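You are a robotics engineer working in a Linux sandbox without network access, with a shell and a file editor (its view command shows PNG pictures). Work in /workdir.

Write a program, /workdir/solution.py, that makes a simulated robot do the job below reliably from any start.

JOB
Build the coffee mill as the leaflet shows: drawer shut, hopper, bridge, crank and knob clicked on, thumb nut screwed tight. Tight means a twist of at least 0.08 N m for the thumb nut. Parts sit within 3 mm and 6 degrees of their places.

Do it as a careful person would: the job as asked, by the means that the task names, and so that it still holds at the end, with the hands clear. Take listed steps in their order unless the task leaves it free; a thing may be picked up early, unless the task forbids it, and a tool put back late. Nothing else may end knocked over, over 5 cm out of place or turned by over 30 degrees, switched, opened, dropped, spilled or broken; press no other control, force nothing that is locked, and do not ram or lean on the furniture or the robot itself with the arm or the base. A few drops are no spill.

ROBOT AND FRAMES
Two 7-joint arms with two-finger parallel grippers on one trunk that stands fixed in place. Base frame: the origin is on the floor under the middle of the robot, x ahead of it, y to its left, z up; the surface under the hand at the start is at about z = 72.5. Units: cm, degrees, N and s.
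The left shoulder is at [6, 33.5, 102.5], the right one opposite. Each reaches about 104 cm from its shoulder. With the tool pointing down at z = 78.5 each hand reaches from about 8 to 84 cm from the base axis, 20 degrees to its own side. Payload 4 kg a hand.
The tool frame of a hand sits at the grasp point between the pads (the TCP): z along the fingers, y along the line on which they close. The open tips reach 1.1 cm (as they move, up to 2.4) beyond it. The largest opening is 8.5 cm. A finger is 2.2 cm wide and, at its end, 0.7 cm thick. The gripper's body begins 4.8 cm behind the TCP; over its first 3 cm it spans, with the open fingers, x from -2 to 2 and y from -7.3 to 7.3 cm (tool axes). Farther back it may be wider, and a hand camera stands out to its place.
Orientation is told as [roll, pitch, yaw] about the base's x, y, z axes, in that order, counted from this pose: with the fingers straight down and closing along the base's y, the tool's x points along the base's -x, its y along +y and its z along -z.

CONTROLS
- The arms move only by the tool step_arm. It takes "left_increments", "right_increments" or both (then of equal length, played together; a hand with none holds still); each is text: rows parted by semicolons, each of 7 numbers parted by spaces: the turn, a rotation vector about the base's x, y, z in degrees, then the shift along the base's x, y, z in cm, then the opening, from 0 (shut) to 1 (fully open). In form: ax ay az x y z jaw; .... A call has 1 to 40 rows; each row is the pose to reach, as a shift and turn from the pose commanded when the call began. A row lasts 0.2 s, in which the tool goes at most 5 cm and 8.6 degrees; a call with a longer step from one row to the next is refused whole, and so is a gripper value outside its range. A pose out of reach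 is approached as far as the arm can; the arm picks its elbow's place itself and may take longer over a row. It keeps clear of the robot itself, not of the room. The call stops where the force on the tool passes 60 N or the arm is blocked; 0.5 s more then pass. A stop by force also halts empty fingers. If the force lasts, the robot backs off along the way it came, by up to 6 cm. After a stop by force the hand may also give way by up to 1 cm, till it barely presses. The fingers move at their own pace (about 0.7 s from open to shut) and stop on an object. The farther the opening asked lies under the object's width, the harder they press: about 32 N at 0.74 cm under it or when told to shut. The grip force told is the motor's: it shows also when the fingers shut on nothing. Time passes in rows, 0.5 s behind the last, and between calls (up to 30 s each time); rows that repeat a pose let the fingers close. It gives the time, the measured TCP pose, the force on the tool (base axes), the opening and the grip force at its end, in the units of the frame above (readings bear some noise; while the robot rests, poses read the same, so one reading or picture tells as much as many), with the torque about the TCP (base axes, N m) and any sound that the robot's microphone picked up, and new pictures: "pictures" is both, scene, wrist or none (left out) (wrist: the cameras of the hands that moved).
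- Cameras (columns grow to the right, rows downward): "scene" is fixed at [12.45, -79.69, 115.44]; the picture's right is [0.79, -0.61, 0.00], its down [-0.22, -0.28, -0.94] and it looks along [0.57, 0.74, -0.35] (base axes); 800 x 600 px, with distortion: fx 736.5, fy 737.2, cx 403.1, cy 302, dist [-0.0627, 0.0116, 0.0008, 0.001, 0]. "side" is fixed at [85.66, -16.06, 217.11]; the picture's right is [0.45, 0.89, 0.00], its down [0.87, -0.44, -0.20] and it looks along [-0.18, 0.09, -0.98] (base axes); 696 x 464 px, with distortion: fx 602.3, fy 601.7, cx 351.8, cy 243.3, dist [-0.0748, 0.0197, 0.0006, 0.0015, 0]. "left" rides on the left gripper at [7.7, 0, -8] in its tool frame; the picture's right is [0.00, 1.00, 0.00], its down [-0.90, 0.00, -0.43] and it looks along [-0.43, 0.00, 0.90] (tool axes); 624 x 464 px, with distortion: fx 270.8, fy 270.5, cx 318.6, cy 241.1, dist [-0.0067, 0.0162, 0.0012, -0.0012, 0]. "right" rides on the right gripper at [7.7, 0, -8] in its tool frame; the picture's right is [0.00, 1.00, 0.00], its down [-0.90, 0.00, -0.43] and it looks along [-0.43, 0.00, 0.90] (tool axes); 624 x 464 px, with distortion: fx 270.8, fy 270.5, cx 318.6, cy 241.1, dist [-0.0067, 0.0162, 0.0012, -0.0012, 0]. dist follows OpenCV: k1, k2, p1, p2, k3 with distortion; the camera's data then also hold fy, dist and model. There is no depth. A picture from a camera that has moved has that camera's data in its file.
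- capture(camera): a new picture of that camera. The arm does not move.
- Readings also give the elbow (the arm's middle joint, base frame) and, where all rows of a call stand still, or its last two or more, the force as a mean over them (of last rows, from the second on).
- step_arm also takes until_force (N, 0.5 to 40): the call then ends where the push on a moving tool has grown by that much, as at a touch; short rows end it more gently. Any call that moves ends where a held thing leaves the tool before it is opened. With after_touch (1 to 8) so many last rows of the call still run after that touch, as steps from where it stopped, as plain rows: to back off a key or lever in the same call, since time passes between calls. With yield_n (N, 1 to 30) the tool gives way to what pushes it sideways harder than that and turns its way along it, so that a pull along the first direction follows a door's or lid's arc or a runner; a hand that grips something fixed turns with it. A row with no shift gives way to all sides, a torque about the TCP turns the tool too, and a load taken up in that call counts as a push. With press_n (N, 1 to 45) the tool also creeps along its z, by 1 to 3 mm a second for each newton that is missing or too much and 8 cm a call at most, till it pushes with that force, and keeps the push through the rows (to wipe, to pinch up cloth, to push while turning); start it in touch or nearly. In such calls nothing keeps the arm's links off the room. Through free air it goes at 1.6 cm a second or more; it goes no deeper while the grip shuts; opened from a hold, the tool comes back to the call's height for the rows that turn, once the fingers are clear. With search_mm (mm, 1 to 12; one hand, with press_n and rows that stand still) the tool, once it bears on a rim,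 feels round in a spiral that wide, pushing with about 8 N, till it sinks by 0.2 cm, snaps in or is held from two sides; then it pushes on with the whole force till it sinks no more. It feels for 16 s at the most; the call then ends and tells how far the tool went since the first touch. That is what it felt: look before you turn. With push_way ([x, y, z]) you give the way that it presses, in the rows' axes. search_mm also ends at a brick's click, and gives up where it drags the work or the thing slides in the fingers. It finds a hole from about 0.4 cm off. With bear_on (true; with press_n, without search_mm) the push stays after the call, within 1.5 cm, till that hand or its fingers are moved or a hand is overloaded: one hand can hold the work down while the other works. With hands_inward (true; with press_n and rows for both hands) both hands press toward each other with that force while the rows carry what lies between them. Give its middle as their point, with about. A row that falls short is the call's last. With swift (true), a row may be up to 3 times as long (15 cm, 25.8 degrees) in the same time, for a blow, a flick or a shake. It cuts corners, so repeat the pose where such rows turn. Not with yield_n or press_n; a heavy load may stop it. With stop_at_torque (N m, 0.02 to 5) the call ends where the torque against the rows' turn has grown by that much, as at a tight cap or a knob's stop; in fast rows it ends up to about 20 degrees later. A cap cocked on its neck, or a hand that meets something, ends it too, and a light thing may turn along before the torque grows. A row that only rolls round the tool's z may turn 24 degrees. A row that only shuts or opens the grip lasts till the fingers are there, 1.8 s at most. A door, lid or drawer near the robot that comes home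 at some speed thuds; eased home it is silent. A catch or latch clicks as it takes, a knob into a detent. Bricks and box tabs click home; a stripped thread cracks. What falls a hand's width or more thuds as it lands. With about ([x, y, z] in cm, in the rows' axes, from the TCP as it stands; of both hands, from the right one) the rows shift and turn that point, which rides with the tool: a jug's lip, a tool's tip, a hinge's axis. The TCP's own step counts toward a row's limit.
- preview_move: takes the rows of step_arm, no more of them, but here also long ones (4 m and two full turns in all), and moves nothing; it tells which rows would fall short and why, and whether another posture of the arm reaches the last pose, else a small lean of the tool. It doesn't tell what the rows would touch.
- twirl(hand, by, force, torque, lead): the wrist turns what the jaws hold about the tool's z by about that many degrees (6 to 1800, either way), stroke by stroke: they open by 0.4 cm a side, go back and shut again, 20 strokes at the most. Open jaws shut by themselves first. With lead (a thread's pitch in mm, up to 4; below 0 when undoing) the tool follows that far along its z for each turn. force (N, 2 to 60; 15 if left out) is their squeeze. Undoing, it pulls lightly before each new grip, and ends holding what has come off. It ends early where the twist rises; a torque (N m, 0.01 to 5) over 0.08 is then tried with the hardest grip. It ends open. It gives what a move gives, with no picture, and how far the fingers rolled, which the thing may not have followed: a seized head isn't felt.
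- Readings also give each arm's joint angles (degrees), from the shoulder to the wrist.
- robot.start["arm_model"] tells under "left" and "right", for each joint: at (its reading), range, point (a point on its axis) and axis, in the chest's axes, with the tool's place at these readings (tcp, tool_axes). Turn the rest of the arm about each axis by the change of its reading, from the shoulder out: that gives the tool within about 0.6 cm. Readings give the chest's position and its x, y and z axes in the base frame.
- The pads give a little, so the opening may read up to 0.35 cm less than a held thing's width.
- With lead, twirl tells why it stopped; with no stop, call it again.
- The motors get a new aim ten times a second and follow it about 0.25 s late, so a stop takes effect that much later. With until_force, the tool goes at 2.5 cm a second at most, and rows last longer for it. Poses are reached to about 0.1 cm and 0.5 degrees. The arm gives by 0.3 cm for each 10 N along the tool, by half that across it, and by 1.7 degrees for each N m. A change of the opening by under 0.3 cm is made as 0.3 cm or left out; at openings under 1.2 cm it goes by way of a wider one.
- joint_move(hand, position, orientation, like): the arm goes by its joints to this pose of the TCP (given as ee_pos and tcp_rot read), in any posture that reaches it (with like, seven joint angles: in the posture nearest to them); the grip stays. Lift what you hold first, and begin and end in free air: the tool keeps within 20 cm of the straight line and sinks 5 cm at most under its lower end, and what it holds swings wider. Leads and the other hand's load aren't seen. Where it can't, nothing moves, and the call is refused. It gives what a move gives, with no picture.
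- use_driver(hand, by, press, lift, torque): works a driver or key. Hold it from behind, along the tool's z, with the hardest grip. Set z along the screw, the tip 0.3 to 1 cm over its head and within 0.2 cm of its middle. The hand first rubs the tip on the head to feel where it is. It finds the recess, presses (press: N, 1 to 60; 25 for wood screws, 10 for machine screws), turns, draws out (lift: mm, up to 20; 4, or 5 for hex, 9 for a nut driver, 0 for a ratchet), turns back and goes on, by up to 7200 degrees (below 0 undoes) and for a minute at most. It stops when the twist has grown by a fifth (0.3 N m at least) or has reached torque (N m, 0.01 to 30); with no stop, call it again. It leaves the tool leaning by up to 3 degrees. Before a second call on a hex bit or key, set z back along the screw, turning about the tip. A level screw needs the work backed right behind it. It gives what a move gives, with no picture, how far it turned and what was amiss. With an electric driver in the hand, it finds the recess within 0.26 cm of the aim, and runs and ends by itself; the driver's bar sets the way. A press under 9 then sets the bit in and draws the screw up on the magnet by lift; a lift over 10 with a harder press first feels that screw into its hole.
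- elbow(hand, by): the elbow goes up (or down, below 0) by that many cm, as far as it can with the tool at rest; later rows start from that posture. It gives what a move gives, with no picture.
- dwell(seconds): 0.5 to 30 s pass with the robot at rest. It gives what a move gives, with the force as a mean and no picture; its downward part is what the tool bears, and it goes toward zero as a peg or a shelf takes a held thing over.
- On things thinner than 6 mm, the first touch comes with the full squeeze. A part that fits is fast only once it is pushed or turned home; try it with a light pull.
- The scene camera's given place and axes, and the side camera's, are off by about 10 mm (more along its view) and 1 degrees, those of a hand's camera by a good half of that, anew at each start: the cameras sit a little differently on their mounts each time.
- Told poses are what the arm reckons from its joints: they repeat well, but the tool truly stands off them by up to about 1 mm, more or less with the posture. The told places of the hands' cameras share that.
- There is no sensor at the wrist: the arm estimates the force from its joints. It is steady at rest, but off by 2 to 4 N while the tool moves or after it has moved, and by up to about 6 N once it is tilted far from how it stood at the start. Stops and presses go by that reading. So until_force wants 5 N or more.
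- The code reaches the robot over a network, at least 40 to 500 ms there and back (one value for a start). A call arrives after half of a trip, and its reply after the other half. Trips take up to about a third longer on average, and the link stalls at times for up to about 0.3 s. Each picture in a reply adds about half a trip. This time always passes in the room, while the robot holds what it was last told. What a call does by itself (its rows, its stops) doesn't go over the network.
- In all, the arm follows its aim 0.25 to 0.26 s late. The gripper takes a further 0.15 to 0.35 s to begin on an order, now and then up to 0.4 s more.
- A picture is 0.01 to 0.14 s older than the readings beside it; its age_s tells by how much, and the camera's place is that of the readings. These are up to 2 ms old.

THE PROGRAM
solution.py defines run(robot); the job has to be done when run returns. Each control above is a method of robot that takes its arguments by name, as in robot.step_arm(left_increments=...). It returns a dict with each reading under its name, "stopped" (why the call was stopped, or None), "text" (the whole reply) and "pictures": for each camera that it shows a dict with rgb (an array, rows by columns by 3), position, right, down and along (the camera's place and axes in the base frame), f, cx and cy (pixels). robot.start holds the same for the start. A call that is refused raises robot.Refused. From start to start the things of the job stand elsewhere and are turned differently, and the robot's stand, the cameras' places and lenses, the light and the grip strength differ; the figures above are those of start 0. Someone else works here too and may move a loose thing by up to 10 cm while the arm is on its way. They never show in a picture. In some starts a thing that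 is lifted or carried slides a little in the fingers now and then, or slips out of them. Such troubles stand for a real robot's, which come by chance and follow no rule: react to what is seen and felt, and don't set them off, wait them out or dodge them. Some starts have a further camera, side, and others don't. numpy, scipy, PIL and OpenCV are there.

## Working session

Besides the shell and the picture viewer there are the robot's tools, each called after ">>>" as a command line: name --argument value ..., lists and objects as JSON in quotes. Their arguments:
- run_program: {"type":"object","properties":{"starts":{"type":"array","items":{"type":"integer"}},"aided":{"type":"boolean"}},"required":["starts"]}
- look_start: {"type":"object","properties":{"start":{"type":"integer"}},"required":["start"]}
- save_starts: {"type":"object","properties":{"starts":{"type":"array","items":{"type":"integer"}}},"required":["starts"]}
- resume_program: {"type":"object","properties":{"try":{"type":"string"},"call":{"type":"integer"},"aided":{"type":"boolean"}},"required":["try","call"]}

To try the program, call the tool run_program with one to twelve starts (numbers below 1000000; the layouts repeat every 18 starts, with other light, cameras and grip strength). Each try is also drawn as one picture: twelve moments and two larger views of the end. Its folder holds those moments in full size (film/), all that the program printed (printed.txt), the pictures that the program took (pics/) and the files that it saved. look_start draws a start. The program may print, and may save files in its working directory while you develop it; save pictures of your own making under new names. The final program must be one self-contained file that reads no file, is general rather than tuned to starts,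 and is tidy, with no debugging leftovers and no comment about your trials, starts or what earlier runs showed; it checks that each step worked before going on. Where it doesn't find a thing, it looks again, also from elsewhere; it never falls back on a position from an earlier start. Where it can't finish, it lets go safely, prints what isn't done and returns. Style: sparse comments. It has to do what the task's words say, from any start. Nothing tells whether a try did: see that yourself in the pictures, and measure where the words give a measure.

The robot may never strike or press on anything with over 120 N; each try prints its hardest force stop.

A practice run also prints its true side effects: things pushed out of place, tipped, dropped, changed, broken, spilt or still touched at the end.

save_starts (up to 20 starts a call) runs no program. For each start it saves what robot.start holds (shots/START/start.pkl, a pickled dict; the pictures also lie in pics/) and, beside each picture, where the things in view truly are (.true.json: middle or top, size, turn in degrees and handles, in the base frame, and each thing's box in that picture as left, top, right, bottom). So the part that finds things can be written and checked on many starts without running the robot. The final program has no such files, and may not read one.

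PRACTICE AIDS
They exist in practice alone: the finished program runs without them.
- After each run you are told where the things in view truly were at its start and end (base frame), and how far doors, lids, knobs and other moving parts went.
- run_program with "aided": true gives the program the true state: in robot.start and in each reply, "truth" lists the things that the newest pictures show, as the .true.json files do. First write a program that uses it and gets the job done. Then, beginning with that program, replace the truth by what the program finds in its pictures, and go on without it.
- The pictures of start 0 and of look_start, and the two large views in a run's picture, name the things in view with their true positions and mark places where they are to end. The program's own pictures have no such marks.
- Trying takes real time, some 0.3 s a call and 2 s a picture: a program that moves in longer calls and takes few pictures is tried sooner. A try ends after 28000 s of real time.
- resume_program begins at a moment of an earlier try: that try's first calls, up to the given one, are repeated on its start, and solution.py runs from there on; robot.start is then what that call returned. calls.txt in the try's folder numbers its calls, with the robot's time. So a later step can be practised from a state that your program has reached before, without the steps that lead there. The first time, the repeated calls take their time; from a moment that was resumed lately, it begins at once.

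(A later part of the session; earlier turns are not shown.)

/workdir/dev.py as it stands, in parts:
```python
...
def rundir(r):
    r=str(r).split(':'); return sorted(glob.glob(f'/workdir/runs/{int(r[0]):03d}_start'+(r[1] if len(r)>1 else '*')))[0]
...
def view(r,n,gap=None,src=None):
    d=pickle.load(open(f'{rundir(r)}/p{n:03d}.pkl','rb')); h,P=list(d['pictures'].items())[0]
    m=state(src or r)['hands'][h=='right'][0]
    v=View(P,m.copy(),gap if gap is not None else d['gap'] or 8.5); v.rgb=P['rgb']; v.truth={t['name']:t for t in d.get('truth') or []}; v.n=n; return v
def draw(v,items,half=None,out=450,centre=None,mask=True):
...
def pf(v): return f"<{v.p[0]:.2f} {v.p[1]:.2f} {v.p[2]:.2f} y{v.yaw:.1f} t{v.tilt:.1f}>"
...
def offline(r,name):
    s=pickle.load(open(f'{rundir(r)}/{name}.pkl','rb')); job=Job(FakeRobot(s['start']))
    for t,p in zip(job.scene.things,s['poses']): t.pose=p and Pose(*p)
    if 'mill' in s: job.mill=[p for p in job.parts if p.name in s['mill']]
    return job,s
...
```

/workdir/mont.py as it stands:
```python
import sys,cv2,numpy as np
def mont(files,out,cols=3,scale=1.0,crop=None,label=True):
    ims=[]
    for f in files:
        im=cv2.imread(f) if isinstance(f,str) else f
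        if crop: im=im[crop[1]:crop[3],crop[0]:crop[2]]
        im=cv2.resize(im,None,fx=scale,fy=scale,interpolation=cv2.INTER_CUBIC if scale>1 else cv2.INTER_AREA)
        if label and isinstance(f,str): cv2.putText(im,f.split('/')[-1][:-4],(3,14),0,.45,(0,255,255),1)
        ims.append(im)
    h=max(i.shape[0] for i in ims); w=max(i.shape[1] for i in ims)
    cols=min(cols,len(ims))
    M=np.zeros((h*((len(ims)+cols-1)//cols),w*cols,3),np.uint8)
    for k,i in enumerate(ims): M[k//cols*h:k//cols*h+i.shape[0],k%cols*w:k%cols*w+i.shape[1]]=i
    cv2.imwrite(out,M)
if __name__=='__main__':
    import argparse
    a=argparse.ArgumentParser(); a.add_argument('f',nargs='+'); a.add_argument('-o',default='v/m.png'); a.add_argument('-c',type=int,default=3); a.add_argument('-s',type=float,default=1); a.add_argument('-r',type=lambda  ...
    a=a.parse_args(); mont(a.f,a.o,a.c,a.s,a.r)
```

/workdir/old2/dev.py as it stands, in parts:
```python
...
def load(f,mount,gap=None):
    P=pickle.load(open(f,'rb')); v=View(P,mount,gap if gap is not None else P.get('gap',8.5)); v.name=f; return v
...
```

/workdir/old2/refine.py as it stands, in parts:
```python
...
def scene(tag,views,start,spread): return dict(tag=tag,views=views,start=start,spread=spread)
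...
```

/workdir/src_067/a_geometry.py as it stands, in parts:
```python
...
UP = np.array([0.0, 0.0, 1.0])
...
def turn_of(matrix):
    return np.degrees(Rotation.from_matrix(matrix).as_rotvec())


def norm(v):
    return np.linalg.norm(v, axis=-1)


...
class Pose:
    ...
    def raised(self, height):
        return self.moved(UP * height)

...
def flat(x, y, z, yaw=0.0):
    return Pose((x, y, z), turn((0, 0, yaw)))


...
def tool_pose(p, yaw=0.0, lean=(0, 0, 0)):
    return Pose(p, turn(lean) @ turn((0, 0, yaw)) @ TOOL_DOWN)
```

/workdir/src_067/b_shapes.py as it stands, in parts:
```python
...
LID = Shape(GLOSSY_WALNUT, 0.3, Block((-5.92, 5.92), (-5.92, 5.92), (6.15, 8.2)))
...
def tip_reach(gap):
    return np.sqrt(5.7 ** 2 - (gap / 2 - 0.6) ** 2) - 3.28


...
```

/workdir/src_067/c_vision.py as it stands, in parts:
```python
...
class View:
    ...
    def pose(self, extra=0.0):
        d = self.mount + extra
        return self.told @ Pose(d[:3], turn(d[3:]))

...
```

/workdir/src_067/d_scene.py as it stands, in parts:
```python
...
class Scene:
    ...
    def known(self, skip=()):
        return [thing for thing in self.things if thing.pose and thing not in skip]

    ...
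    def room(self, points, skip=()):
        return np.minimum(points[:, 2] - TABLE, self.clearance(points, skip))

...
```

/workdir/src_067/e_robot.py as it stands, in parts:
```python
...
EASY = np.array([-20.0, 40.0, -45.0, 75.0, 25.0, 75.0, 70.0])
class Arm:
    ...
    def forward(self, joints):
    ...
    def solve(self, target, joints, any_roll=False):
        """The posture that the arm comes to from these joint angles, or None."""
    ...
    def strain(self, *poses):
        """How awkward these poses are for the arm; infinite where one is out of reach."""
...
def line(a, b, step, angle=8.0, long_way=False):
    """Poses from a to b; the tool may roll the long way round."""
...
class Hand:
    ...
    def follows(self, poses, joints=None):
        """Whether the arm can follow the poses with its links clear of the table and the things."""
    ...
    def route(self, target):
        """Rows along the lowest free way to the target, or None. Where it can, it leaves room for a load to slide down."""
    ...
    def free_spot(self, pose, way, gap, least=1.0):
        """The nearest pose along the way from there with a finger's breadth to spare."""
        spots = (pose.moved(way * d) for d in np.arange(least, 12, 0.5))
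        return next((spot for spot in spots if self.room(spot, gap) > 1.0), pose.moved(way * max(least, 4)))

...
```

>>> run_program --starts '[510,511,512,513,514,515]'

```text
start 510: the program ran to its end; ended at 1617 s after 633 calls; force stops 0; side effects: none; picture: runs/067_start510/film.png
truly, at the start (base frame, cm): coffee mill case middle [65.2, 0.3, 76.6], turned -21.0 degrees; grounds drawer middle [53.7, 20.6, 75.5], turned 84.0 degrees; burr ring middle [66.8, 16.5, 74.6], turned -144.0 degrees; burr spindle middle [72.2, 23.3, 79.1], turned -85.0 degrees; notched collar middle [58.6, -20.2, 73.7], turned 69.0 degrees; bean hopper middle [78.3, -22.0, 75.0], turned 86.0 degrees; bearing bridge middle [68.3, 35.0, 74.3], turned 56.0 degrees; mill crank middle [57.8, -32.9, 74.4], turned 71.0 degrees; thumb nut middle [46.2, -36.2, 74.2], turned 20.0 degrees; crank knob middle [47.7, -25.9, 74.5], turned -65.0 degrees; green prep board middle [60.7, -28.6, 72.9], turned -98.0 degrees; cream prep board middle [61.8, 28.0, 73.4], turned -85.0 degrees
truly, at the end (base frame, cm): coffee mill case middle [61.9, -0.3, 76.6], turned -90.0 degrees; grounds drawer middle [59.2, -0.3, 75.9], turned -90.0 degrees; burr ring middle [61.6, -0.3, 80.2], turned -97.0 degrees; burr spindle middle [61.6, -0.3, 83.5], turned -31.0 degrees; notched collar middle [61.6, -0.3, 86.5], turned 1.0 degrees; bean hopper middle [61.6, -0.3, 82.7], turned 164.0 degrees; bearing bridge middle [61.6, -0.3, 85.1], turned 90.0 degrees; mill crank middle [61.5, -4.2, 88.0], turned -91.0 degrees; thumb nut middle [61.6, -0.4, 89.1], turned -3.0 degrees; crank knob middle [61.4, -8.2, 89.6], turned -54.0 degrees; green prep board middle [60.7, -28.6,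 72.9], turned -98.0 degrees; cream prep board middle [61.8, 28.0, 73.4], turned -85.0 degrees
Trouble: the mill is not where it was.
Trouble: the mill is not where it was.
Trouble: the mill is not where it was.
Trouble: the mill is not where it was.
Trouble: the mill is not where it was.
Trouble: the mill is not where it was.
Trouble: the mill is not where it was.
Trouble: the mill is not where it was.
The coffee mill is built.
calls 633 t 1616.8 cpu 152

start 511: the program ran to its end; ended at 998 s after 426 calls; force stops 0; side effects: none; picture: runs/067_start511/film.png
truly, at the start (base frame, cm): coffee mill case middle [69.5, -4.2, 76.6], turned -105.0 degrees; grounds drawer middle [50.0, 15.3, 75.3], turned 53.0 degrees; burr ring middle [59.8, 29.8, 74.8], turned 155.0 degrees; burr spindle middle [72.7, 21.8, 79.1], turned -93.0 degrees; notched collar middle [56.2, -37.7, 73.7], turned 88.0 degrees; bean hopper middle [77.7, -18.9, 75.0], turned 86.0 degrees; bearing bridge middle [64.1, 17.8, 74.0], turned 28.0 degrees; mill crank middle [70.8, -30.8, 74.4], turned 12.0 degrees; thumb nut middle [51.8, -20.1, 74.2], turned 118.0 degrees; crank knob middle [61.5, -30.9, 74.5], turned -154.0 degrees; cream prep board middle [63.1, 27.8, 73.4], turned -93.0 degrees; green prep board middle [62.5, -29.6, 72.9], turned -85.0 degrees
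truly, at the end (base frame, cm): coffee mill case middle [62.0, -4.0, 76.6], turned -90.0 degrees; grounds drawer middle [59.3, -4.1, 75.9], turned -90.0 degrees; burr ring middle [61.8, -4.0, 80.2], turned -144.0 degrees; burr spindle middle [61.7, -4.0, 83.5], turned -50.0 degrees; notched collar middle [61.7, -4.0, 86.5], turned 18.0 degrees; bean hopper middle [61.7, -4.0, 82.7], turned 152.0 degrees; bearing bridge middle [61.7, -4.0, 85.1], turned 90.0 degrees; mill crank middle [61.7, -7.9, 88.0], turned -90.0 degrees; thumb nut middle [61.7, -4.1, 89.1], turned 43.0 degrees; crank knob middle [61.7, -11.9, 89.6], turned -4.0 degrees; green prep board middle [62.5, -29.6, 72.9], turned -85.0 degrees; cream prep board middle [63.1, 27.8, 73.4], turned -93.0 degrees
Trouble: the knob slipped out of the fingers.
The coffee mill is built.
calls 426 t 998.1 cpu 106

start 512: the program ran to its end; ended at 1332 s after 501 calls; force stops 0; side effects: none; picture: runs/067_start512/film.png
truly, at the start (base frame, cm): coffee mill case middle [53.8, -2.9, 76.6], turned -168.0 degrees; grounds drawer middle [48.4, 18.5, 75.5], turned 114.0 degrees; burr ring middle [68.1, 29.3, 74.8], turned -32.0 degrees; burr spindle middle [63.4, 18.0, 79.1], turned -92.0 degrees; notched collar middle [46.3, -40.1, 73.7], turned -59.0 degrees; bean hopper middle [41.2, -18.1, 75.2], turned 53.0 degrees; bearing bridge middle [51.4, 32.2, 74.3], turned -150.0 degrees; mill crank middle [39.8, -29.0, 74.4], turned -13.0 degrees; thumb nut middle [73.2, -24.6, 73.4], turned 38.0 degrees; crank knob middle [63.4, -20.3, 74.0], turned 16.0 degrees; green prep board middle [51.4, -31.0, 72.9], turned -96.0 degrees; cream prep board middle [53.6, 23.8, 73.4], turned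 -92.0 degrees; yellow beaker middle [63.5, -55.0, 76.9], turned -90.0 degrees; green beaker middle [73.0, -50.5, 76.9], turned -90.0 degrees
truly, at the end (base frame, cm): coffee mill case middle [53.0, -1.0, 76.6], turned -90.0 degrees; grounds drawer middle [50.3, -0.9, 75.9], turned -90.0 degrees; burr ring middle [52.6, -1.0, 80.2], turned 8.0 degrees; burr spindle middle [52.7, -1.0, 83.5], turned -50.0 degrees; notched collar middle [52.7, -1.0, 86.5], turned -4.0 degrees; bean hopper middle [52.7, -1.0, 82.7], turned 0.0 degrees; bearing bridge middle [52.7, -1.0, 85.1], turned -90.0 degrees; mill crank middle [52.6, -4.9, 88.0], turned -90.0 degrees; thumb nut middle [52.6, -1.1, 89.1], turned 18.0 degrees; crank knob middle [52.6, -8.9, 89.6], turned -50.0 degrees; green prep board middle [51.4, -31.0, 72.9], turned -96.0 degrees; cream prep board middle [53.6, 23.8, 73.4], turned -92.0 degrees; yellow beaker middle [63.5, -55.0, 76.9], turned -90.0 degrees
Trouble: the case slipped out of the fingers.
Trouble: the bridge slipped out of the fingers.
Trouble: the collar slipped out of the fingers.
Trouble: the collar slipped out of the fingers.
The coffee mill is built.
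calls 501 t 1331.9 cpu 124

start 513: the program ran to its end; ended at 1201 s after 561 calls; force stops 0; side effects: none; picture: runs/067_start513/film.png
truly, at the start (base frame, cm): coffee mill case middle [56.7, -8.1, 76.6], turned 13.0 degrees; grounds drawer middle [51.9, 14.8, 75.5], turned -122.0 degrees; burr ring middle [60.3, 29.0, 74.5], turned 34.0 degrees; burr spindle middle [69.7, 8.6, 79.1], turned -103.0 degrees; notched collar middle [61.8, -36.2, 73.7], turned -138.0 degrees; bean hopper middle [70.5, -27.6, 75.3], turned -172.0 degrees; bearing bridge middle [73.7, 18.4, 74.3], turned -146.0 degrees; mill crank middle [70.3, -39.7, 74.4], turned -167.0 degrees; thumb nut middle [41.4, -28.3, 73.4], turned -29.0 degrees; crank knob middle [49.2, -29.3, 74.5], turned -46.0 degrees; green prep board middle [59.7, -31.5, 72.9], turned -77.0 degrees; cream prep board middle [61.2, 16.2, 73.4], turned -103.0 degrees
truly, at the end (base frame, cm): coffee mill case middle [61.3, -6.2, 76.6], turned -90.0 degrees; grounds drawer middle [58.6, -6.3, 75.9], turned -90.0 degrees; burr ring middle [61.0, -6.2, 80.2], turned 77.0 degrees; burr spindle middle [60.9, -6.3, 83.5], turned -68.0 degrees; notched collar middle [61.0, -6.2, 86.5], turned -19.0 degrees; bean hopper middle [61.0, -6.2, 82.7], turned -134.0 degrees; bearing bridge middle [61.0, -6.2, 85.1], turned -90.0 degrees; mill crank middle [62.1, -9.9, 88.1], turned -72.0 degrees; thumb nut middle [60.9, -6.3, 89.7], turned -98.0 degrees; crank knob middle [49.2, -29.3, 74.5], turned -46.0 degrees; green prep board middle [59.7, -31.5, 72.9], turned -77.0 degrees
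Trouble: the drawer does not go in.
Trouble: the left hand found no free way.
Trouble: the left hand found no free way.
Trouble: the left hand found no free way.
Trouble: the left hand found no free way.
Trouble: the left hand found no free way.
Trouble: the left hand found no free way.
Trouble: the left hand found no free way.
Trouble: the left hand found no free way.
Trouble: the left hand found no free way.
Trouble: the left hand found no free way.
Trouble: the left hand found no free way.
Trouble: the left hand found no free way.
Not done: nut, knob
calls 561 t 1200.6 cpu 130

start 514: the program ran to its end; ended at 1140 s after 457 calls; force stops 0; side effects: none; picture: runs/067_start514/film.png
truly, at the start (base frame, cm): coffee mill case middle [53.5, -10.7, 76.6], turned 120.0 degrees; grounds drawer middle [67.2, 22.6, 75.5], turned -95.0 degrees; burr ring middle [37.1, 22.0, 74.8], turned -20.0 degrees; burr spindle middle [61.4, 11.3, 79.1], turned -92.0 degrees; notched collar middle [43.9, -26.3, 73.7], turned 96.0 degrees; bean hopper middle [63.1, -43.6, 75.3], turned -31.0 degrees; bearing bridge middle [49.9, 22.1, 74.3], turned 163.0 degrees; mill crank middle [57.5, -23.7, 74.4], turned 3.0 degrees; thumb nut middle [68.6, -26.2, 73.8], turned 82.0 degrees; crank knob middle [38.9, -39.3, 74.5], turned 121.0 degrees; green prep board middle [53.0, -34.9, 72.9], turned -87.0 degrees; cream prep board middle [51.6, 17.1, 73.4], turned -92.0 degrees; yellow beaker middle [63.5, -60.0, 76.9], turned -90.0 degrees; green beaker middle [73.0, -55.5, 76.9], turned -90.0 degrees
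truly, at the end (base frame, cm): coffee mill case middle [53.1, -2.7, 76.6], turned -90.0 degrees; grounds drawer middle [50.4, -2.8, 75.9], turned -90.0 degrees; burr ring middle [52.8, -2.7, 80.2], turned 25.0 degrees; burr spindle middle [52.8, -2.7, 83.5], turned -46.0 degrees; notched collar middle [52.8, -2.7, 86.5], turned 59.0 degrees; bean hopper middle [52.8, -2.7, 82.7], turned 1.0 degrees; bearing bridge middle [52.8, -2.7, 85.1], turned -90.0 degrees; mill crank middle [52.6, -6.6, 88.0], turned -92.0 degrees; thumb nut middle [52.8, -2.8, 89.1], turned -174.0 degrees; crank knob middle [52.5, -10.6, 89.6], turned -36.0 degrees; green prep board middle [53.0, -34.9, 72.9], turned -87.0 degrees; yellow beaker middle [63.5, -60.0, 76.9], turned -90.0 degrees; cream prep board middle [51.6, 17.1, 73.4], turned -92.0 degrees
Trouble: the drawer does not go in.
Trouble: the crank slipped out of the fingers.
The coffee mill is built.
calls 457 t 1139.6 cpu 118

start 515: the program ran to its end; ended at 965 s after 399 calls; force stops 0; side effects: none; picture: runs/067_start515/film.png
truly, at the start (base frame, cm): coffee mill case middle [63.2, -2.6, 76.6], turned 44.0 degrees; grounds drawer middle [44.5, 17.6, 75.5], turned -143.0 degrees; burr ring middle [48.4, 34.2, 74.8], turned 38.0 degrees; burr spindle middle [68.8, 19.1, 79.1], turned -89.0 degrees; notched collar middle [42.0, -35.2, 73.7], turned -138.0 degrees; bean hopper middle [64.9, -21.3, 75.3], turned -126.0 degrees; bearing bridge middle [59.4, 27.0, 74.3], turned 26.0 degrees; mill crank middle [71.9, -35.0, 74.1], turned -121.0 degrees; thumb nut middle [49.0, -21.0, 74.2], turned -160.0 degrees; crank knob middle [48.1, -29.1, 74.5], turned -125.0 degrees; green prep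 board middle [56.6, -29.7, 72.9], turned -97.0 degrees; yellow beaker middle [68.5, -50.0, 76.9], turned -90.0 degrees; cream prep board middle [58.8, 24.4, 73.4], turned -89.0 degrees; green beaker middle [78.0, -45.5, 76.9], turned -90.0 degrees
truly, at the end (base frame, cm): coffee mill case middle [58.4, -4.1, 76.6], turned -90.0 degrees; grounds drawer middle [55.7, -4.1, 75.9], turned -90.0 degrees; burr ring middle [58.1, -4.2, 80.2], turned 81.0 degrees; burr spindle middle [58.1, -4.2, 83.5], turned -30.0 degrees; notched collar middle [58.1, -4.2, 86.5], turned -77.0 degrees; bean hopper middle [58.1, -4.1, 82.7], turned -147.0 degrees; bearing bridge middle [58.1, -4.1, 85.1], turned 91.0 degrees; mill crank middle [58.1, -8.0, 88.0], turned -90.0 degrees; thumb nut middle [58.1, -4.2, 89.1], turned -160.0 degrees; crank knob middle [58.1, -12.1, 89.6], turned -48.0 degrees; green prep board middle [56.6, -29.7, 72.9], turned -97.0 degrees; cream prep board middle [58.8, 24.4, 73.4], turned -89.0 degrees; yellow beaker middle [68.5, -50.0, 76.9], turned -90.0 degrees
The coffee mill is built.
calls 399 t 965.2 cpu 95
```

```bash
cd /workdir && L=runs/067_start513/log.txt; n=$(grep -n "no free way" $L | head -1 | cut -d: -f1); sed -n "$((n-45)),$((n+45))p" $L | grep -v ELBOW | cut -c1-190
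```

```text
      #342 step_arm right 15  t=715.2 [61.01, -16.23, 93.15] [-0.2, 0.2, -74.7] F [0.5, -0.2, 0.3] gap 2.48 
      #343 capture right t=None
      #344 step_arm right 7  t=717.8 [61.04, -6.3, 93.22] [0.2, 0.2, -74.6] F [1.0, 0.3, -0.4] gap 2.48 
      #345 capture right t=None
      > check_grip right [V343 V345]
        best_fit <0.02 -0.05 -2.67 y-15.0 t1.9> 0.67
      < check_grip 0.21 CG nut moved [0.0, 0.0, 0.0] turned [0.0, 0.0, 0.0] ERR NOM cpu 0.4
      > follow_mill [V343 V345] 0.50
        best_fit <60.93 -6.36 72.50 y-89.6 t0.0> 0.70
      < follow_mill 0.07 case <60.96 -6.36 72.50 y-89.7 t0.0> cpu 0.1
      > lower right nut tool
        #346 step_arm right 2  t=719.8 [61.02, -6.33, 92.11] [-0.3, 0.0, -74.6] F [1.6, -0.5, 0.5] gap 2.48 
        #347 step_arm right 9 [('until_force', 7)] t=722.3 [61.07, -6.19, 91.41] [0.0, 0.1, -74.6] F [1.0, -1.1, 1.0] gap 2.4 STOP stopped in row 9 (right hand): the force on the tool change
      < lower True pose <41.30 -28.43 72.53 y-8.9 t3.1> cpu 0.0
      #348 step_arm right 1  t=723.6 [61.02, -6.33, 91.42] [0.0, 0.1, -74.6] F [1.2, -0.4, 0.8] gap 3.52 
      #349 step_arm right 2  t=724.7 [61.02, -6.29, 93.4] [0.0, 0.1, -74.6] F [1.9, 1.1, -0.6] gap 3.52 
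    < insert  pose <60.97 -6.33 88.81 y-89.6 t0.1> cpu 0.9
  < fetch right pose <60.97 -6.33 88.81 y-89.6 t0.1> cpu 1.9
  > measure right nut
    #350 step_arm right 1  t=726.4 [61.01, -6.29, 93.39] [0.0, 0.1, -74.6] F [1.8, 1.1, -0.5] gap 8.53 
    #351 step_arm right 7  t=728.6 [61.12, -5.93, 99.03] [-0.2, 0.0, -115.2] F [1.0, 1.6, 0.5] gap 8.53 
    #352 capture right t=None
    #353 step_arm right 14  t=732.4 [60.58, -6.17, 99.13] [0.1, -0.2, -14.8] F [2.0, 0.7, 0.9] gap 8.53 
    #354 capture right t=None
    > follow_mill [V352 V354]
      best_fit <60.98 -6.36 72.50 y-89.6 t0.0> 0.71
    < follow_mill 0.03 case <60.98 -6.36 72.50 y-89.6 t0.0> cpu 0.4
    best_fit <60.86 -6.38 88.82 y-92.3 t0.1> 0.59
  < measure 0.67 pose <60.86 -6.38 88.82 y-92.3 t0.1> seat <60.94 -6.43 88.15 y-89.6 t0.0> ERR cpu 0.6
  > screw_nut
    > turn_crank left -90 15
      #355 step_arm right 1  t=734.2 [60.54, -6.11, 101.55] [0.1, -0.2, -14.9] F [1.1, 0.7, -0.4] gap 8.53 
      #356 joint_move right   t=738.6 [35.96, -42.01, 105.47] [0.2, -0.2, -69.7] F [2.5, 1.3, -0.1] gap 8.53 
      > measure left crank
        #357 step_arm left 14  t=742.6 [60.41, -6.46, 98.1] [-0.1, 0.0, 15.0] F [-1.0, 0.0, 1.4] gap 8.53 
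        #358 capture left t=None
        #359 step_arm left 14  t=746.5 [61.11, -6.71, 98.15] [0.2, 0.0, 114.9] F [-0.3, -0.5, 1.1] gap 8.53 
        #360 capture left t=None
        > follow_mill [V358 V360]
          best_fit <61.07 -6.27 72.50 y-89.7 t0.0> 0.56
        < follow_mill 0.14 case <61.07 -6.27 72.50 y-89.7 t0.0> cpu 0.4
        best_fit <60.98 -6.31 87.05 y-72.4 t0.0> 0.44
      < measure 0.20 pose <60.98 -6.31 87.05 y-72.4 t0.0> seat <61.03 -6.27 86.85 y-89.7 t0.0> ERR cpu 0.8
      > set_tips left [62.16, -10.03, 87.35] 3.00 [-72.39, 107.61]
        #361 step_arm left 1  t=749.2 [61.11, -6.71, 98.17] [0.2, 0.0, 114.8] F [-0.4, -0.4, 1.1] gap 2.95 
      ! set_tips: the left hand found no free way
    ! turn_crank: the left hand found no free way
  ! screw_nut: the left hand found no free way
! mount: the left hand found no free way
> recover
< recover   cpu 0.0
> mount nut
  > stand_clear
    #362 step_arm left 1  t=751.1 [58.61, -6.7, 101.26] [0.1, 0.0, 114.8] F [-0.4, 0.0, 0.7] gap 2.95 
    #363 joint_move left   t=757.1 [35.95, 42.03, 105.53] [-0.2, -0.2, 70.2] F [0.1, -1.1, 1.3] gap 2.95 
  < stand_clear   cpu 0.0
  #364 step_arm right 11  t=760.1 [55.65, -4.5, 97.45] [-0.4, 0.4, -15.2] F [0.6, -0.7, 0.9] gap 8.53 
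  #365 capture right t=None
  #366 step_arm right 16  t=764.4 [65.63, -1.82, 97.48] [0.2, -0.3, -135.0] F [0.4, -0.2, 1.4] gap 8.53 
  #367 capture right t=None
  > follow_mill [V365 V367]
    best_fit <60.95 -6.34 72.50 y-89.5 t0.0> 0.62
  < follow_mill 0.17 case <60.95 -6.34 72.50 y-89.5 t0.0> cpu 0.4
  > measure right nut
    #368 step_arm right 4  t=766.7 [61.17, -5.9, 99.11] [-0.2, 0.2, -115.0] F [2.1, 0.7, 1.1] gap 8.53 
    #369 capture right t=None
    #370 step_arm right 14  t=770.6 [60.55, -6.15, 99.11] [0.3, 0.0, -15.0] F [0.6, 1.3, 1.1] gap 8.53 
    #371 capture right t=None
    > follow_mill [V369 V371]
      best_fit <60.98 -6.34 72.50 y-89.6 t0.0> 0.73
    < follow_mill 0.04 case <60.98 -6.34 72.50 y-89.6 t0.0> cpu 0.4
    best_fit <60.86 -6.36 88.87 y-93.2 t0.1> 0.62
  < measure 0.72 pose <60.86 -6.36 88.87 y-93.2 t0.1> seat <60.89 -6.38 88.15 y-89.6 t0.0> ERR cpu 0.6
  > screw_nut
    > turn_crank left -90 15
      #372 step_arm right 1  t=772.3 [60.52, -6.07, 101.51] [0.3, -0.1, -15.1] F [2.1, 0.2, 0.0] gap 8.53 
      #373 joint_move right   t=776.7 [35.99, -42.04, 105.54] [0.0, 0.0, -69.9] F [2.4, -0.2, 1.1] gap 8.53 
      > measure left crank
        #374 step_arm left 1  t=778.6 [36.0, 42.01, 105.53] [0.1, 0.1, 70.2] F [-0.3, -1.0, 0.8] gap 8.53 
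        #375 step_arm left 14  t=782.6 [60.45, -6.43, 98.07] [0.3, 0.2, 14.7] F [0.2, -1.1, 1.2] gap 8.53 
        #376 capture left t=None
        #377 step_arm left 14  t=786.5 [61.1, -6.7, 98.16] [0.1, 0.0, 115.2] F [-0.1, -0.3, 0.6] gap 8.53 
        #378 capture left t=None
        > follow_mill [V376 V378]
          best_fit <61.08 -6.32 72.50 y-89.8 t0.0> 0.61
        < follow_mill 0.14 case <61.08 -6.33 72.50 y-89.9 t0.0> cpu 0.4
        best_fit <60.99 -6.35 87.05 y-72.4 t0.2> 0.45
      < measure 0.20 pose <60.99 -6.35 87.05 y-72.4 t0.2> seat <61.05 -6.32 86.85 y-89.9 t0.0> ERR cpu 0.8
      > set_tips left [62.17, -10.06, 87.34] 3.00 [-72.39, 107.61]
        #379 step_arm left 1  t=789.4 [61.1, -6.7, 98.17] [0.1, 0.0, 115.1] F [-0.1, -0.2, 0.6] gap 3.0 
      ! set_tips: the left hand found no free way
```

```bash
cd /workdir && L=runs/067_start510/log.txt; n=$(grep -n "not where" $L | head -1 | cut -d: -f1); sed -n "$((n-30)),$((n+8))p" $L | grep -v ELBOW | cut -c1-190; grep -n "! follow_mill" -B4 $L | cut -c1-150 | head -60
```

```text
        best_fit <56.81 20.32 73.21 y84.1 t0.3> 0.63
        best_fit <56.81 20.32 73.21 y84.1 t0.3> 0.63
        best_fit <48.18 21.22 73.29 y-95.6 t1.6> 0.44
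        best_fit <53.63 17.19 72.85 y-6.3 t2.3> 0.25
        best_fit <52.06 26.42 72.83 y174.4 t1.6> 0.29
      < inspect [<56.82 20.30 73.30 y84.1 t0.0> 0.63] pose <56.57 20.47 72.52 y83.5 t1.3> cpu 5.0
    < find  pose <56.82 20.30 73.30 y84.1 t0.0> ERR cpu 5.1
    > plan_any [left] drawer
      > plan left drawer seat_places
      < plan [left drawer H7.4 <0.00 1.60 2.70 y0.0 t180.0> <49.74 -0.34 73.70 y-89.9 t0.0>] pose <56.82 20.30 73.30 y84.1 t0.0> cpu 0.0
    < plan_any [[left drawer H7.4 <0.00 1.60 2.70 y0.0 t180.0> <49.74 -0.34 73.70 y-89.9 t0.0>] seat_places] pose <56.82 20.30 73.30 y84.1 t0.0> cpu 0.0
    > pick left drawer H7.4 <0.00 1.60 2.70 y0.0 t180.0>
      #90 step_arm left 19  t=211.9 [55.25, 20.35, 80.86] [-0.3, 0.0, -5.7] F [-1.1, -0.8, 0.6] gap 8.51 
      #91 capture left t=None
      #92 step_arm left 7 [('until_force', 8)] t=214.9 [55.22, 20.44, 75.99] [0.0, -0.1, -6.0] F [-1.2, -1.5, 0.4] gap 8.51 
      #93 step_arm left 1  t=216.8 [55.22, 20.45, 76.02] [-0.1, -0.1, -6.0] F [-1.2, -1.3, 0.1] gap 7.4 
      #94 step_arm left 3  t=218.1 [55.2, 20.42, 77.48] [0.0, -0.1, -6.0] F [-1.7, -0.2, -1.3] gap 7.4 
    < pick  pose <56.82 20.30 73.30 y84.1 t0.0> cpu 0.1
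    > insert left drawer 0.00
      #95 step_arm left 21  t=223.2 [48.18, 11.37, 80.24] [-0.2, 0.0, 148.9] F [-0.6, -0.6, -0.9] gap 7.4 
      #96 step_arm left 6  t=225.1 [46.75, 9.6, 78.38] [0.3, -0.1, 179.8] F [-1.5, 0.4, -0.8] gap 7.4 
      #97 capture left t=None
      #98 step_arm left 6  t=227.2 [46.73, -0.49, 78.43] [0.0, 0.3, -179.7] F [-1.0, 0.8, -0.8] gap 7.4 
      #99 capture left t=None
      > check_grip left [V97 V99]
        best_fit <1.62 0.07 -2.90 y90.2 t0.0> 0.58
      < check_grip 0.17 CG drawer moved [0.0, 0.0, 0.0] turned [0.0, 0.0, 0.0] ERR NOM cpu 0.7
      > follow_mill [V97 V99] 0.50
        best_fit <61.36 -0.27 72.50 y-91.3 t0.0> 0.21
        best_fit <61.46 -0.13 72.50 y-89.7 t0.0> 0.21
      ! follow_mill: the mill is not where it was
    ! insert: the mill is not where it was
  ! fetch: the mill is not where it was
! mount: the mill is not where it was
> recover
  > set_aside left False
    > put_down left <56.82 20.30 73.30 y84.1 t0.0>
      #100 step_arm left 21  t=234.1 [51.69, 17.58, 81.6] [-0.1, -0.6, -29.7] F [-1.2, -1.6, -0.4] gap 7.4 
      #101 step_arm left 6  t=235.9 [55.24, 20.49, 78.45] [-0.3, -0.4, -6.1] F [-0.2, -0.7, -0.5] gap 7.4 
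159-      < check_grip 0.17 CG drawer moved [0.0, 0.0, 0.0] turned [0.0, 0.0, 0.0] ERR NOM cpu 0.7
160-      > follow_mill [V97 V99] 0.50
161-        best_fit <61.36 -0.27 72.50 y-91.3 t0.0> 0.21
162-        best_fit <61.46 -0.13 72.50 y-89.7 t0.0> 0.21
163:      ! follow_mill: the mill is not where it was
--
231-      < check_grip 0.20 CG drawer moved [0.0, 0.0, 0.0] turned [0.0, 0.0, 0.0] ERR NOM cpu 0.5
232-      > follow_mill [V126 V128] 0.50
233-        best_fit <61.41 -1.51 72.50 y-89.7 t0.0> 0.25
234-        best_fit <61.45 -0.19 72.50 y-90.2 t0.0> 0.24
235:      ! follow_mill: the mill is not where it was
--
303-      < check_grip 0.19 CG drawer moved [0.0, 0.0, 0.0] turned [0.0, 0.0, 0.0] ERR NOM cpu 0.5
304-      > follow_mill [V155 V157] 0.50
305-        best_fit <61.22 -0.17 72.50 y-90.2 t0.0> 0.33
306-        best_fit <61.22 -0.17 72.50 y-90.2 t0.0> 0.33
307:      ! follow_mill: the mill is not where it was
--
375-      < check_grip 0.12 CG drawer moved [0.0, 0.0, 0.0] turned [0.0, 0.0, 0.0] ERR NOM cpu 0.5
376-      > follow_mill [V184 V186] 0.50
377-        best_fit <61.22 -1.06 72.50 y-89.9 t0.0> 0.28
378-        best_fit <61.49 -0.20 72.50 y-90.2 t0.0> 0.21
379:      ! follow_mill: the mill is not where it was
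--
447-      < check_grip 0.15 CG drawer moved [0.0, 0.0, 0.0] turned [0.0, 0.0, 0.0] ERR NOM cpu 0.5
448-      > follow_mill [V213 V215] 0.50
449-        best_fit <61.37 0.00 72.50 y-91.7 t0.0> 0.21
450-        best_fit <61.46 -0.16 72.50 y-89.8 t0.0> 0.20
451:      ! follow_mill: the mill is not where it was
--
519-      < check_grip 0.11 CG drawer moved [0.0, 0.0, 0.0] turned [0.0, 0.0, 0.0] ERR NOM cpu 0.5
520-      > follow_mill [V242 V244] 0.50
521-        best_fit <61.48 -0.16 72.50 y-90.2 t0.0> 0.22
522-        best_fit <61.48 -0.16 72.50 y-90.2 t0.0> 0.22
523:      ! follow_mill: the mill is not where it was
--
591-      < check_grip 0.12 CG drawer moved [0.0, 0.0, 0.0] turned [0.0, 0.0, 0.0] ERR NOM cpu 0.5
592-      > follow_mill [V271 V273] 0.50
593-        best_fit <61.40 -0.21 72.50 y-90.3 t0.0> 0.25
594-        best_fit <61.48 -0.19 72.50 y-90.2 t0.0> 0.23
595:      ! follow_mill: the mill is not where it was
--
663-      < check_grip 0.12 CG drawer moved [0.0, 0.0, 0.0] turned [0.0, 0.0, 0.0] ERR NOM cpu 0.5
664-      > follow_mill [V300 V302] 0.50
665-        best_fit <61.36 -0.04 72.50 y-91.6 t0.0> 0.21
666-        best_fit <61.46 -0.15 72.50 y-89.8 t0.0> 0.20
667:      ! follow_mill: the mill is not where it was
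```

```bash
cd /workdir && cat > t.py <<'E'
from dev import *
r='67:513'
job,s=offline(r,'state_nut')
job.mill.append(job.nut); job.nut.pose=flat(60.86,-6.38,88.82,-92); job.crank.pose=flat(60.98,-6.31,87.05,-72.4)
hand=job.left; v=view(r,360); hand.aim=hand.at=v.tool; hand.gap=hand.jaw=3.0
P,_=pickle.load(open(rundir(r)+'/postures.pkl','rb')); hand.joints=[p for p in P if p[0]==361][0][4]; print(hand.joints)
point=job.crank.pose@(3.9,0,0.3)
for yaw in (-72.4,107.6):
    t=tool_pose(point+UP*tip_reach(3),yaw); print(yaw,hand.arm.strain(t),norm(turn_of(t.R@hand.aim.R.T))/200,hand.room(t.raised(0.3),3.0))
    sp=hand.free_spot(t,UP,3.0); print(pf(sp),hand.room(sp),hand.room(hand.aim),hand.route(sp) is not None,hand.follows(line(hand.aim,sp,4.5)))
    for th in job.scene.known(): 
        rr=hand.room(t.raised(0.3),3.0,[o for o in job.scene.things if o is not th])
        if rr<1: print('  ',getattr(th,'name',''),rr,pf(th.pose))
E
python t.py; python - <<'E'
from dev import *
ims=[]
for r,ns,c in (('67:510',(97,99),flat(61.5,-0.2,72.5,-90)),):
    for n in ns: ims.append(draw(view(r,n,7.4),[(LID,c)],312,624))
cv2.imwrite('o.png',np.hstack(ims))
E
for s in 513 514; do L=runs/067_start$s/log.txt; n=$(grep -n "does not go in" $L | head -1 | cut -d: -f1); sed -n "$((n-32)),$((n))p" $L | grep -v ELBOW | cut -c1-190; done
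```

```text
[ 32.4  64.6 -34.8  12.9  32.  104.6  25.2]
-72.4 3.0268036665845575 0.8639998639695957 0.7799999999999929
<62.16 -10.03 91.70 y0.0 t180.0> 1.349999999999997 5.653129342076634 False False
   crank 0.7799999999999929 <60.98 -6.31 87.05 y-72.4 t0.0>
107.6 1.8707984455066802 0.03601008208970995 0.7799999999999929
<62.16 -10.03 91.70 y0.0 t180.0> 1.349999999999997 5.653129342076634 False False
   crank 0.7799999999999929 <60.98 -6.31 87.05 y-72.4 t0.0>
        best_fit <49.24 16.49 73.13 y-122.3 t0.2> 0.61
        best_fit <56.66 11.87 72.98 y58.1 t1.2> 0.43
        best_fit <56.73 18.26 73.07 y147.9 t1.1> 0.29
        best_fit <50.64 11.37 73.41 y-24.3 t2.0> 0.20
      < inspect [<49.24 16.49 73.13 y-122.3 t0.2> 0.61] pose <49.31 16.51 73.08 y-122.4 t0.2> cpu 4.9
    < find  pose <49.24 16.49 73.13 y-122.3 t0.2> ERR cpu 4.9
    > plan_any [left] drawer
      > plan left drawer seat_places
      < plan [left drawer H7.4 <0.00 1.60 2.70 y0.0 t180.0> <47.03 -6.33 73.70 y-89.9 t0.0>] pose <49.24 16.49 73.13 y-122.3 t0.2> cpu 0.0
    < plan_any [[left drawer H7.4 <0.00 1.60 2.70 y0.0 t180.0> <47.03 -6.33 73.70 y-89.9 t0.0>] seat_places] pose <49.24 16.49 73.13 y-122.3 t0.2> cpu 0.0
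    > pick left drawer H7.4 <0.00 1.60 2.70 y0.0 t180.0>
      #92 step_arm left 3  t=216.8 [50.53, 15.71, 80.77] [0.4, 0.3, 147.8] F [0.1, -1.4, 1.0] gap 8.53 
      #93 capture left t=None
      #94 step_arm left 7 [('until_force', 8)] t=220.1 [50.49, 15.7, 75.74] [0.1, -0.2, 147.7] F [0.0, -0.3, 1.5] gap 8.53 
      #95 step_arm left 1  t=222.4 [50.49, 15.69, 75.81] [-0.1, 0.1, 147.7] F [0.1, -0.3, 2.5] gap 7.4 
      #96 step_arm left 3  t=223.8 [50.51, 15.7, 77.29] [-0.3, 0.1, 147.7] F [-0.5, -0.9, -0.2] gap 7.4 
    < pick  pose <49.24 16.49 73.13 y-122.3 t0.2> cpu 0.1
    > insert left drawer 0.00
      #97 step_arm left 9  t=226.4 [43.88, 3.68, 78.31] [-0.3, -0.1, -179.9] F [-0.3, -0.7, 1.2] gap 7.4 
      #98 capture left t=None
      #99 step_arm left 7  t=228.9 [43.98, -6.28, 78.35] [0.0, 0.0, -179.9] F [-0.5, -0.6, 1.2] gap 7.4 
      #100 capture left t=None
      > check_grip left [V98 V100]
        best_fit <1.61 0.04 -2.73 y90.1 t0.2> 0.35
      < check_grip 0.04 CG drawer moved [0.0, 0.0, 0.0] turned [0.0, 0.0, 0.0] ERR NOM cpu 0.7
      > follow_mill [V98 V100] 0.50
      < follow_mill 0.00 case <58.89 -6.32 72.50 y-89.9 t0.0> cpu 0.0
      > slide_in left drawer tool
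        #101 step_arm left 4  t=231.5 [45.14, -6.3, 76.52] [0.0, 0.0, -179.9] F [-0.1, -1.8, 0.8] gap 7.4 
        #102 step_arm left 14 [('until_force', 7)] t=234.0 [47.58, -6.35, 76.53] [0.0, 0.0, -179.9] F [-0.6, -0.6, -0.7] gap 7.4 STOP stopped in row 9 (left hand): the force on the tool chan
      < slide_in False pose <49.24 16.49 73.13 y-122.3 t0.2> cpu 0.0
      #103 step_arm left 7  t=236.1 [43.95, -6.22, 76.33] [0.0, 0.0, -179.9] F [0.7, -0.6, -1.0] gap 7.4 
    ! insert: the drawer does not go in
        best_fit <63.90 22.92 73.62 y-94.7 t7.1> 0.63
        best_fit <72.62 22.24 72.58 y84.9 t4.8> 0.44
        best_fit <69.35 27.96 73.22 y175.4 t13.5> 0.30
        best_fit <69.89 19.68 71.04 y-5.0 t3.7> 0.26
      < inspect [<63.90 22.92 73.62 y-94.7 t7.1> 0.63] pose <64.05 22.96 73.54 y-95.6 t4.7> cpu 5.0
    < find  pose <63.90 22.92 73.62 y-94.7 t7.1> ERR cpu 5.1
    > plan_any [left] drawer
      > plan left drawer seat_places
      < plan [left drawer H7.4 <0.00 1.60 2.70 y0.0 t180.0> <40.49 -2.76 73.70 y-90.1 t0.0>] pose <63.90 22.92 73.62 y-94.7 t7.1> cpu 0.0
    < plan_any [[left drawer H7.4 <0.00 1.60 2.70 y0.0 t180.0> <40.49 -2.76 73.70 y-90.1 t0.0>] seat_places] pose <63.90 22.92 73.62 y-94.7 t7.1> cpu 0.0
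    > pick left drawer H7.4 <0.00 1.60 2.70 y0.0 t180.0>
      #91 step_arm left 7  t=212.2 [66.43, 22.61, 81.0] [-0.2, -7.2, 175.2] F [0.7, -0.3, 0.6] gap 8.52 
      #92 capture left t=None
      #93 step_arm left 7 [('until_force', 8)] t=215.4 [65.81, 22.82, 76.04] [-0.2, -7.2, 175.1] F [0.3, -0.9, -0.2] gap 8.52 
      #94 step_arm left 1  t=217.3 [65.85, 22.78, 76.11] [0.4, -7.0, 175.5] F [0.6, -0.6, 0.0] gap 7.39 
      #95 step_arm left 3  t=218.6 [65.75, 22.8, 77.6] [0.4, -7.0, 175.5] F [0.1, -0.8, -1.7] gap 7.39 
    < pick  pose <63.90 22.92 73.62 y-94.7 t7.1> cpu 0.1
    > insert left drawer 0.00
      #96 step_arm left 18  t=223.2 [37.42, 7.34, 78.35] [0.0, 0.0, 180.0] F [-0.5, -0.5, -0.4] gap 7.39 
      #97 capture left t=None
      #98 step_arm left 7  t=225.8 [37.45, -2.87, 78.36] [0.2, 0.3, 180.0] F [-1.0, -0.3, -0.1] gap 7.39 
      #99 capture left t=None
      > check_grip left [V97 V99]
        best_fit <1.48 0.08 -3.08 y90.1 t3.4> 0.27
      < check_grip 0.09 CG drawer moved [0.0, 0.0, 0.0] turned [0.0, 0.0, 0.0] ERR NOM cpu 0.8
      > follow_mill [V97 V99] 0.50
      < follow_mill 0.00 case <52.35 -2.77 72.50 y-90.1 t0.0> cpu 0.0
      > slide_in left drawer tool
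        #100 step_arm left 4  t=228.4 [38.72, -2.77, 76.44] [-0.1, -0.2, 180.0] F [0.8, -0.7, -0.5] gap 7.39 
        #101 step_arm left 14 [('until_force', 7)] t=229.9 [39.2, -2.78, 76.45] [-0.1, -0.2, 180.0] F [0.9, -1.3, -1.0] gap 7.39 STOP stopped in row 4 (left hand): the force on the tool chan
      < slide_in False pose <63.90 22.92 73.62 y-94.7 t7.1> cpu 0.0
      #102 step_arm left 3  t=231.2 [37.45, -2.78, 76.37] [-0.1, -0.1, 179.9] F [0.9, -0.9, -0.9] gap 7.39 
    ! insert: the drawer does not go in
```

View /workdir/o.png

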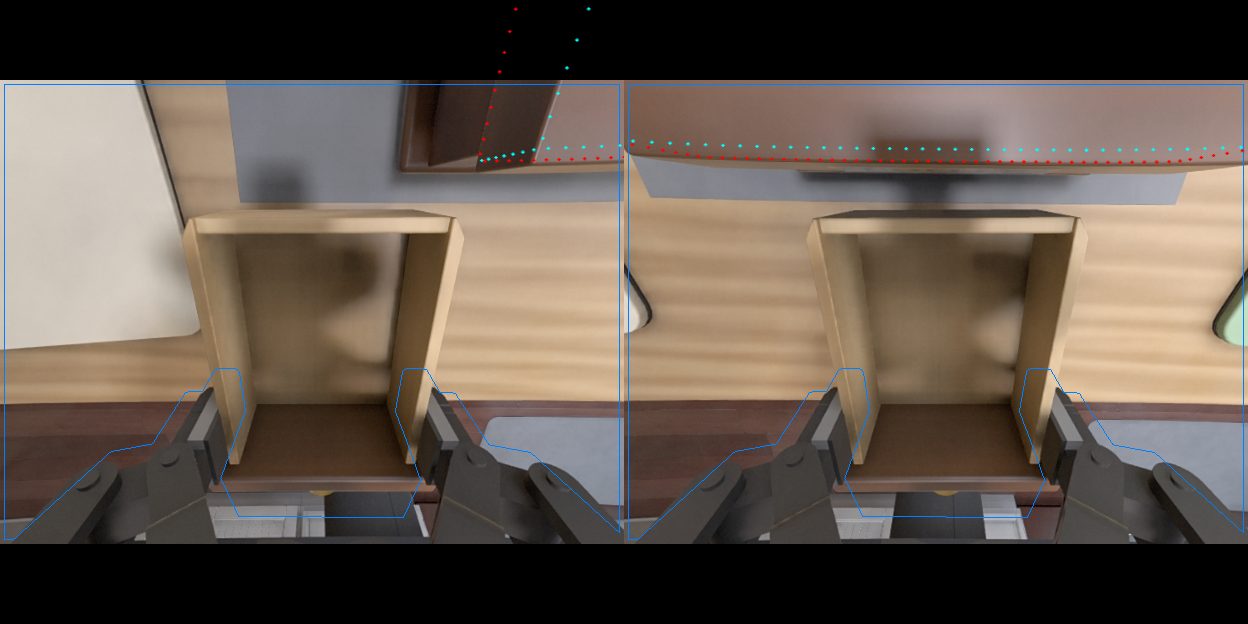

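```bash
cd /workdir && cat >> t.py <<'E'
j=hand.joints; arm=hand.arm
print(arm.low,arm.high)
t=tool_pose(point+UP*tip_reach(3),107.6); sp=hand.free_spot(t,UP,3.0)
print('model err',arm.forward(j)[0].p-hand.aim.p)
for pose in line(hand.aim,sp,4.5):
    k=arm.solve(pose,j); print(pf(pose),k)
    if k is None: break
    j=k; elbow,wrist=arm.forward(j)[1][[3,5]]; print(elbow,wrist,job.scene.room(np.linspace(elbow,wrist,6),[]).min())
print(arm.solve(sp,EASY,any_roll=True), arm.solve(hand.aim,EASY,any_roll=True))
E
python t.py | tail -12
```

```text
[ 32.4  64.6 -34.8  12.9  32.  104.6  25.2]
-72.4 3.0268036665845575 0.8639998639695957 0.7799999999999929
<62.16 -10.03 91.70 y0.0 t180.0> 1.349999999999997 5.653129342076634 False False
   crank 0.7799999999999929 <60.98 -6.31 87.05 y-72.4 t0.0>
107.6 1.8707984455066802 0.03601008208970995 0.7799999999999929
<62.16 -10.03 91.70 y0.0 t180.0> 1.349999999999997 5.653129342076634 False False
   crank 0.7799999999999929 <60.98 -6.31 87.05 y-72.4 t0.0>
[-171. -122. -171.   14. -171. -113. -171.] [171. 122. 171. 133. 171. 113. 171.]
model err [-0.03  0.03 -0.01]
<61.67 -8.38 94.95 y-6.3 t179.9> None
None [ 32.15  64.37 -35.67  14.    32.68 104.24  24.68]
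```

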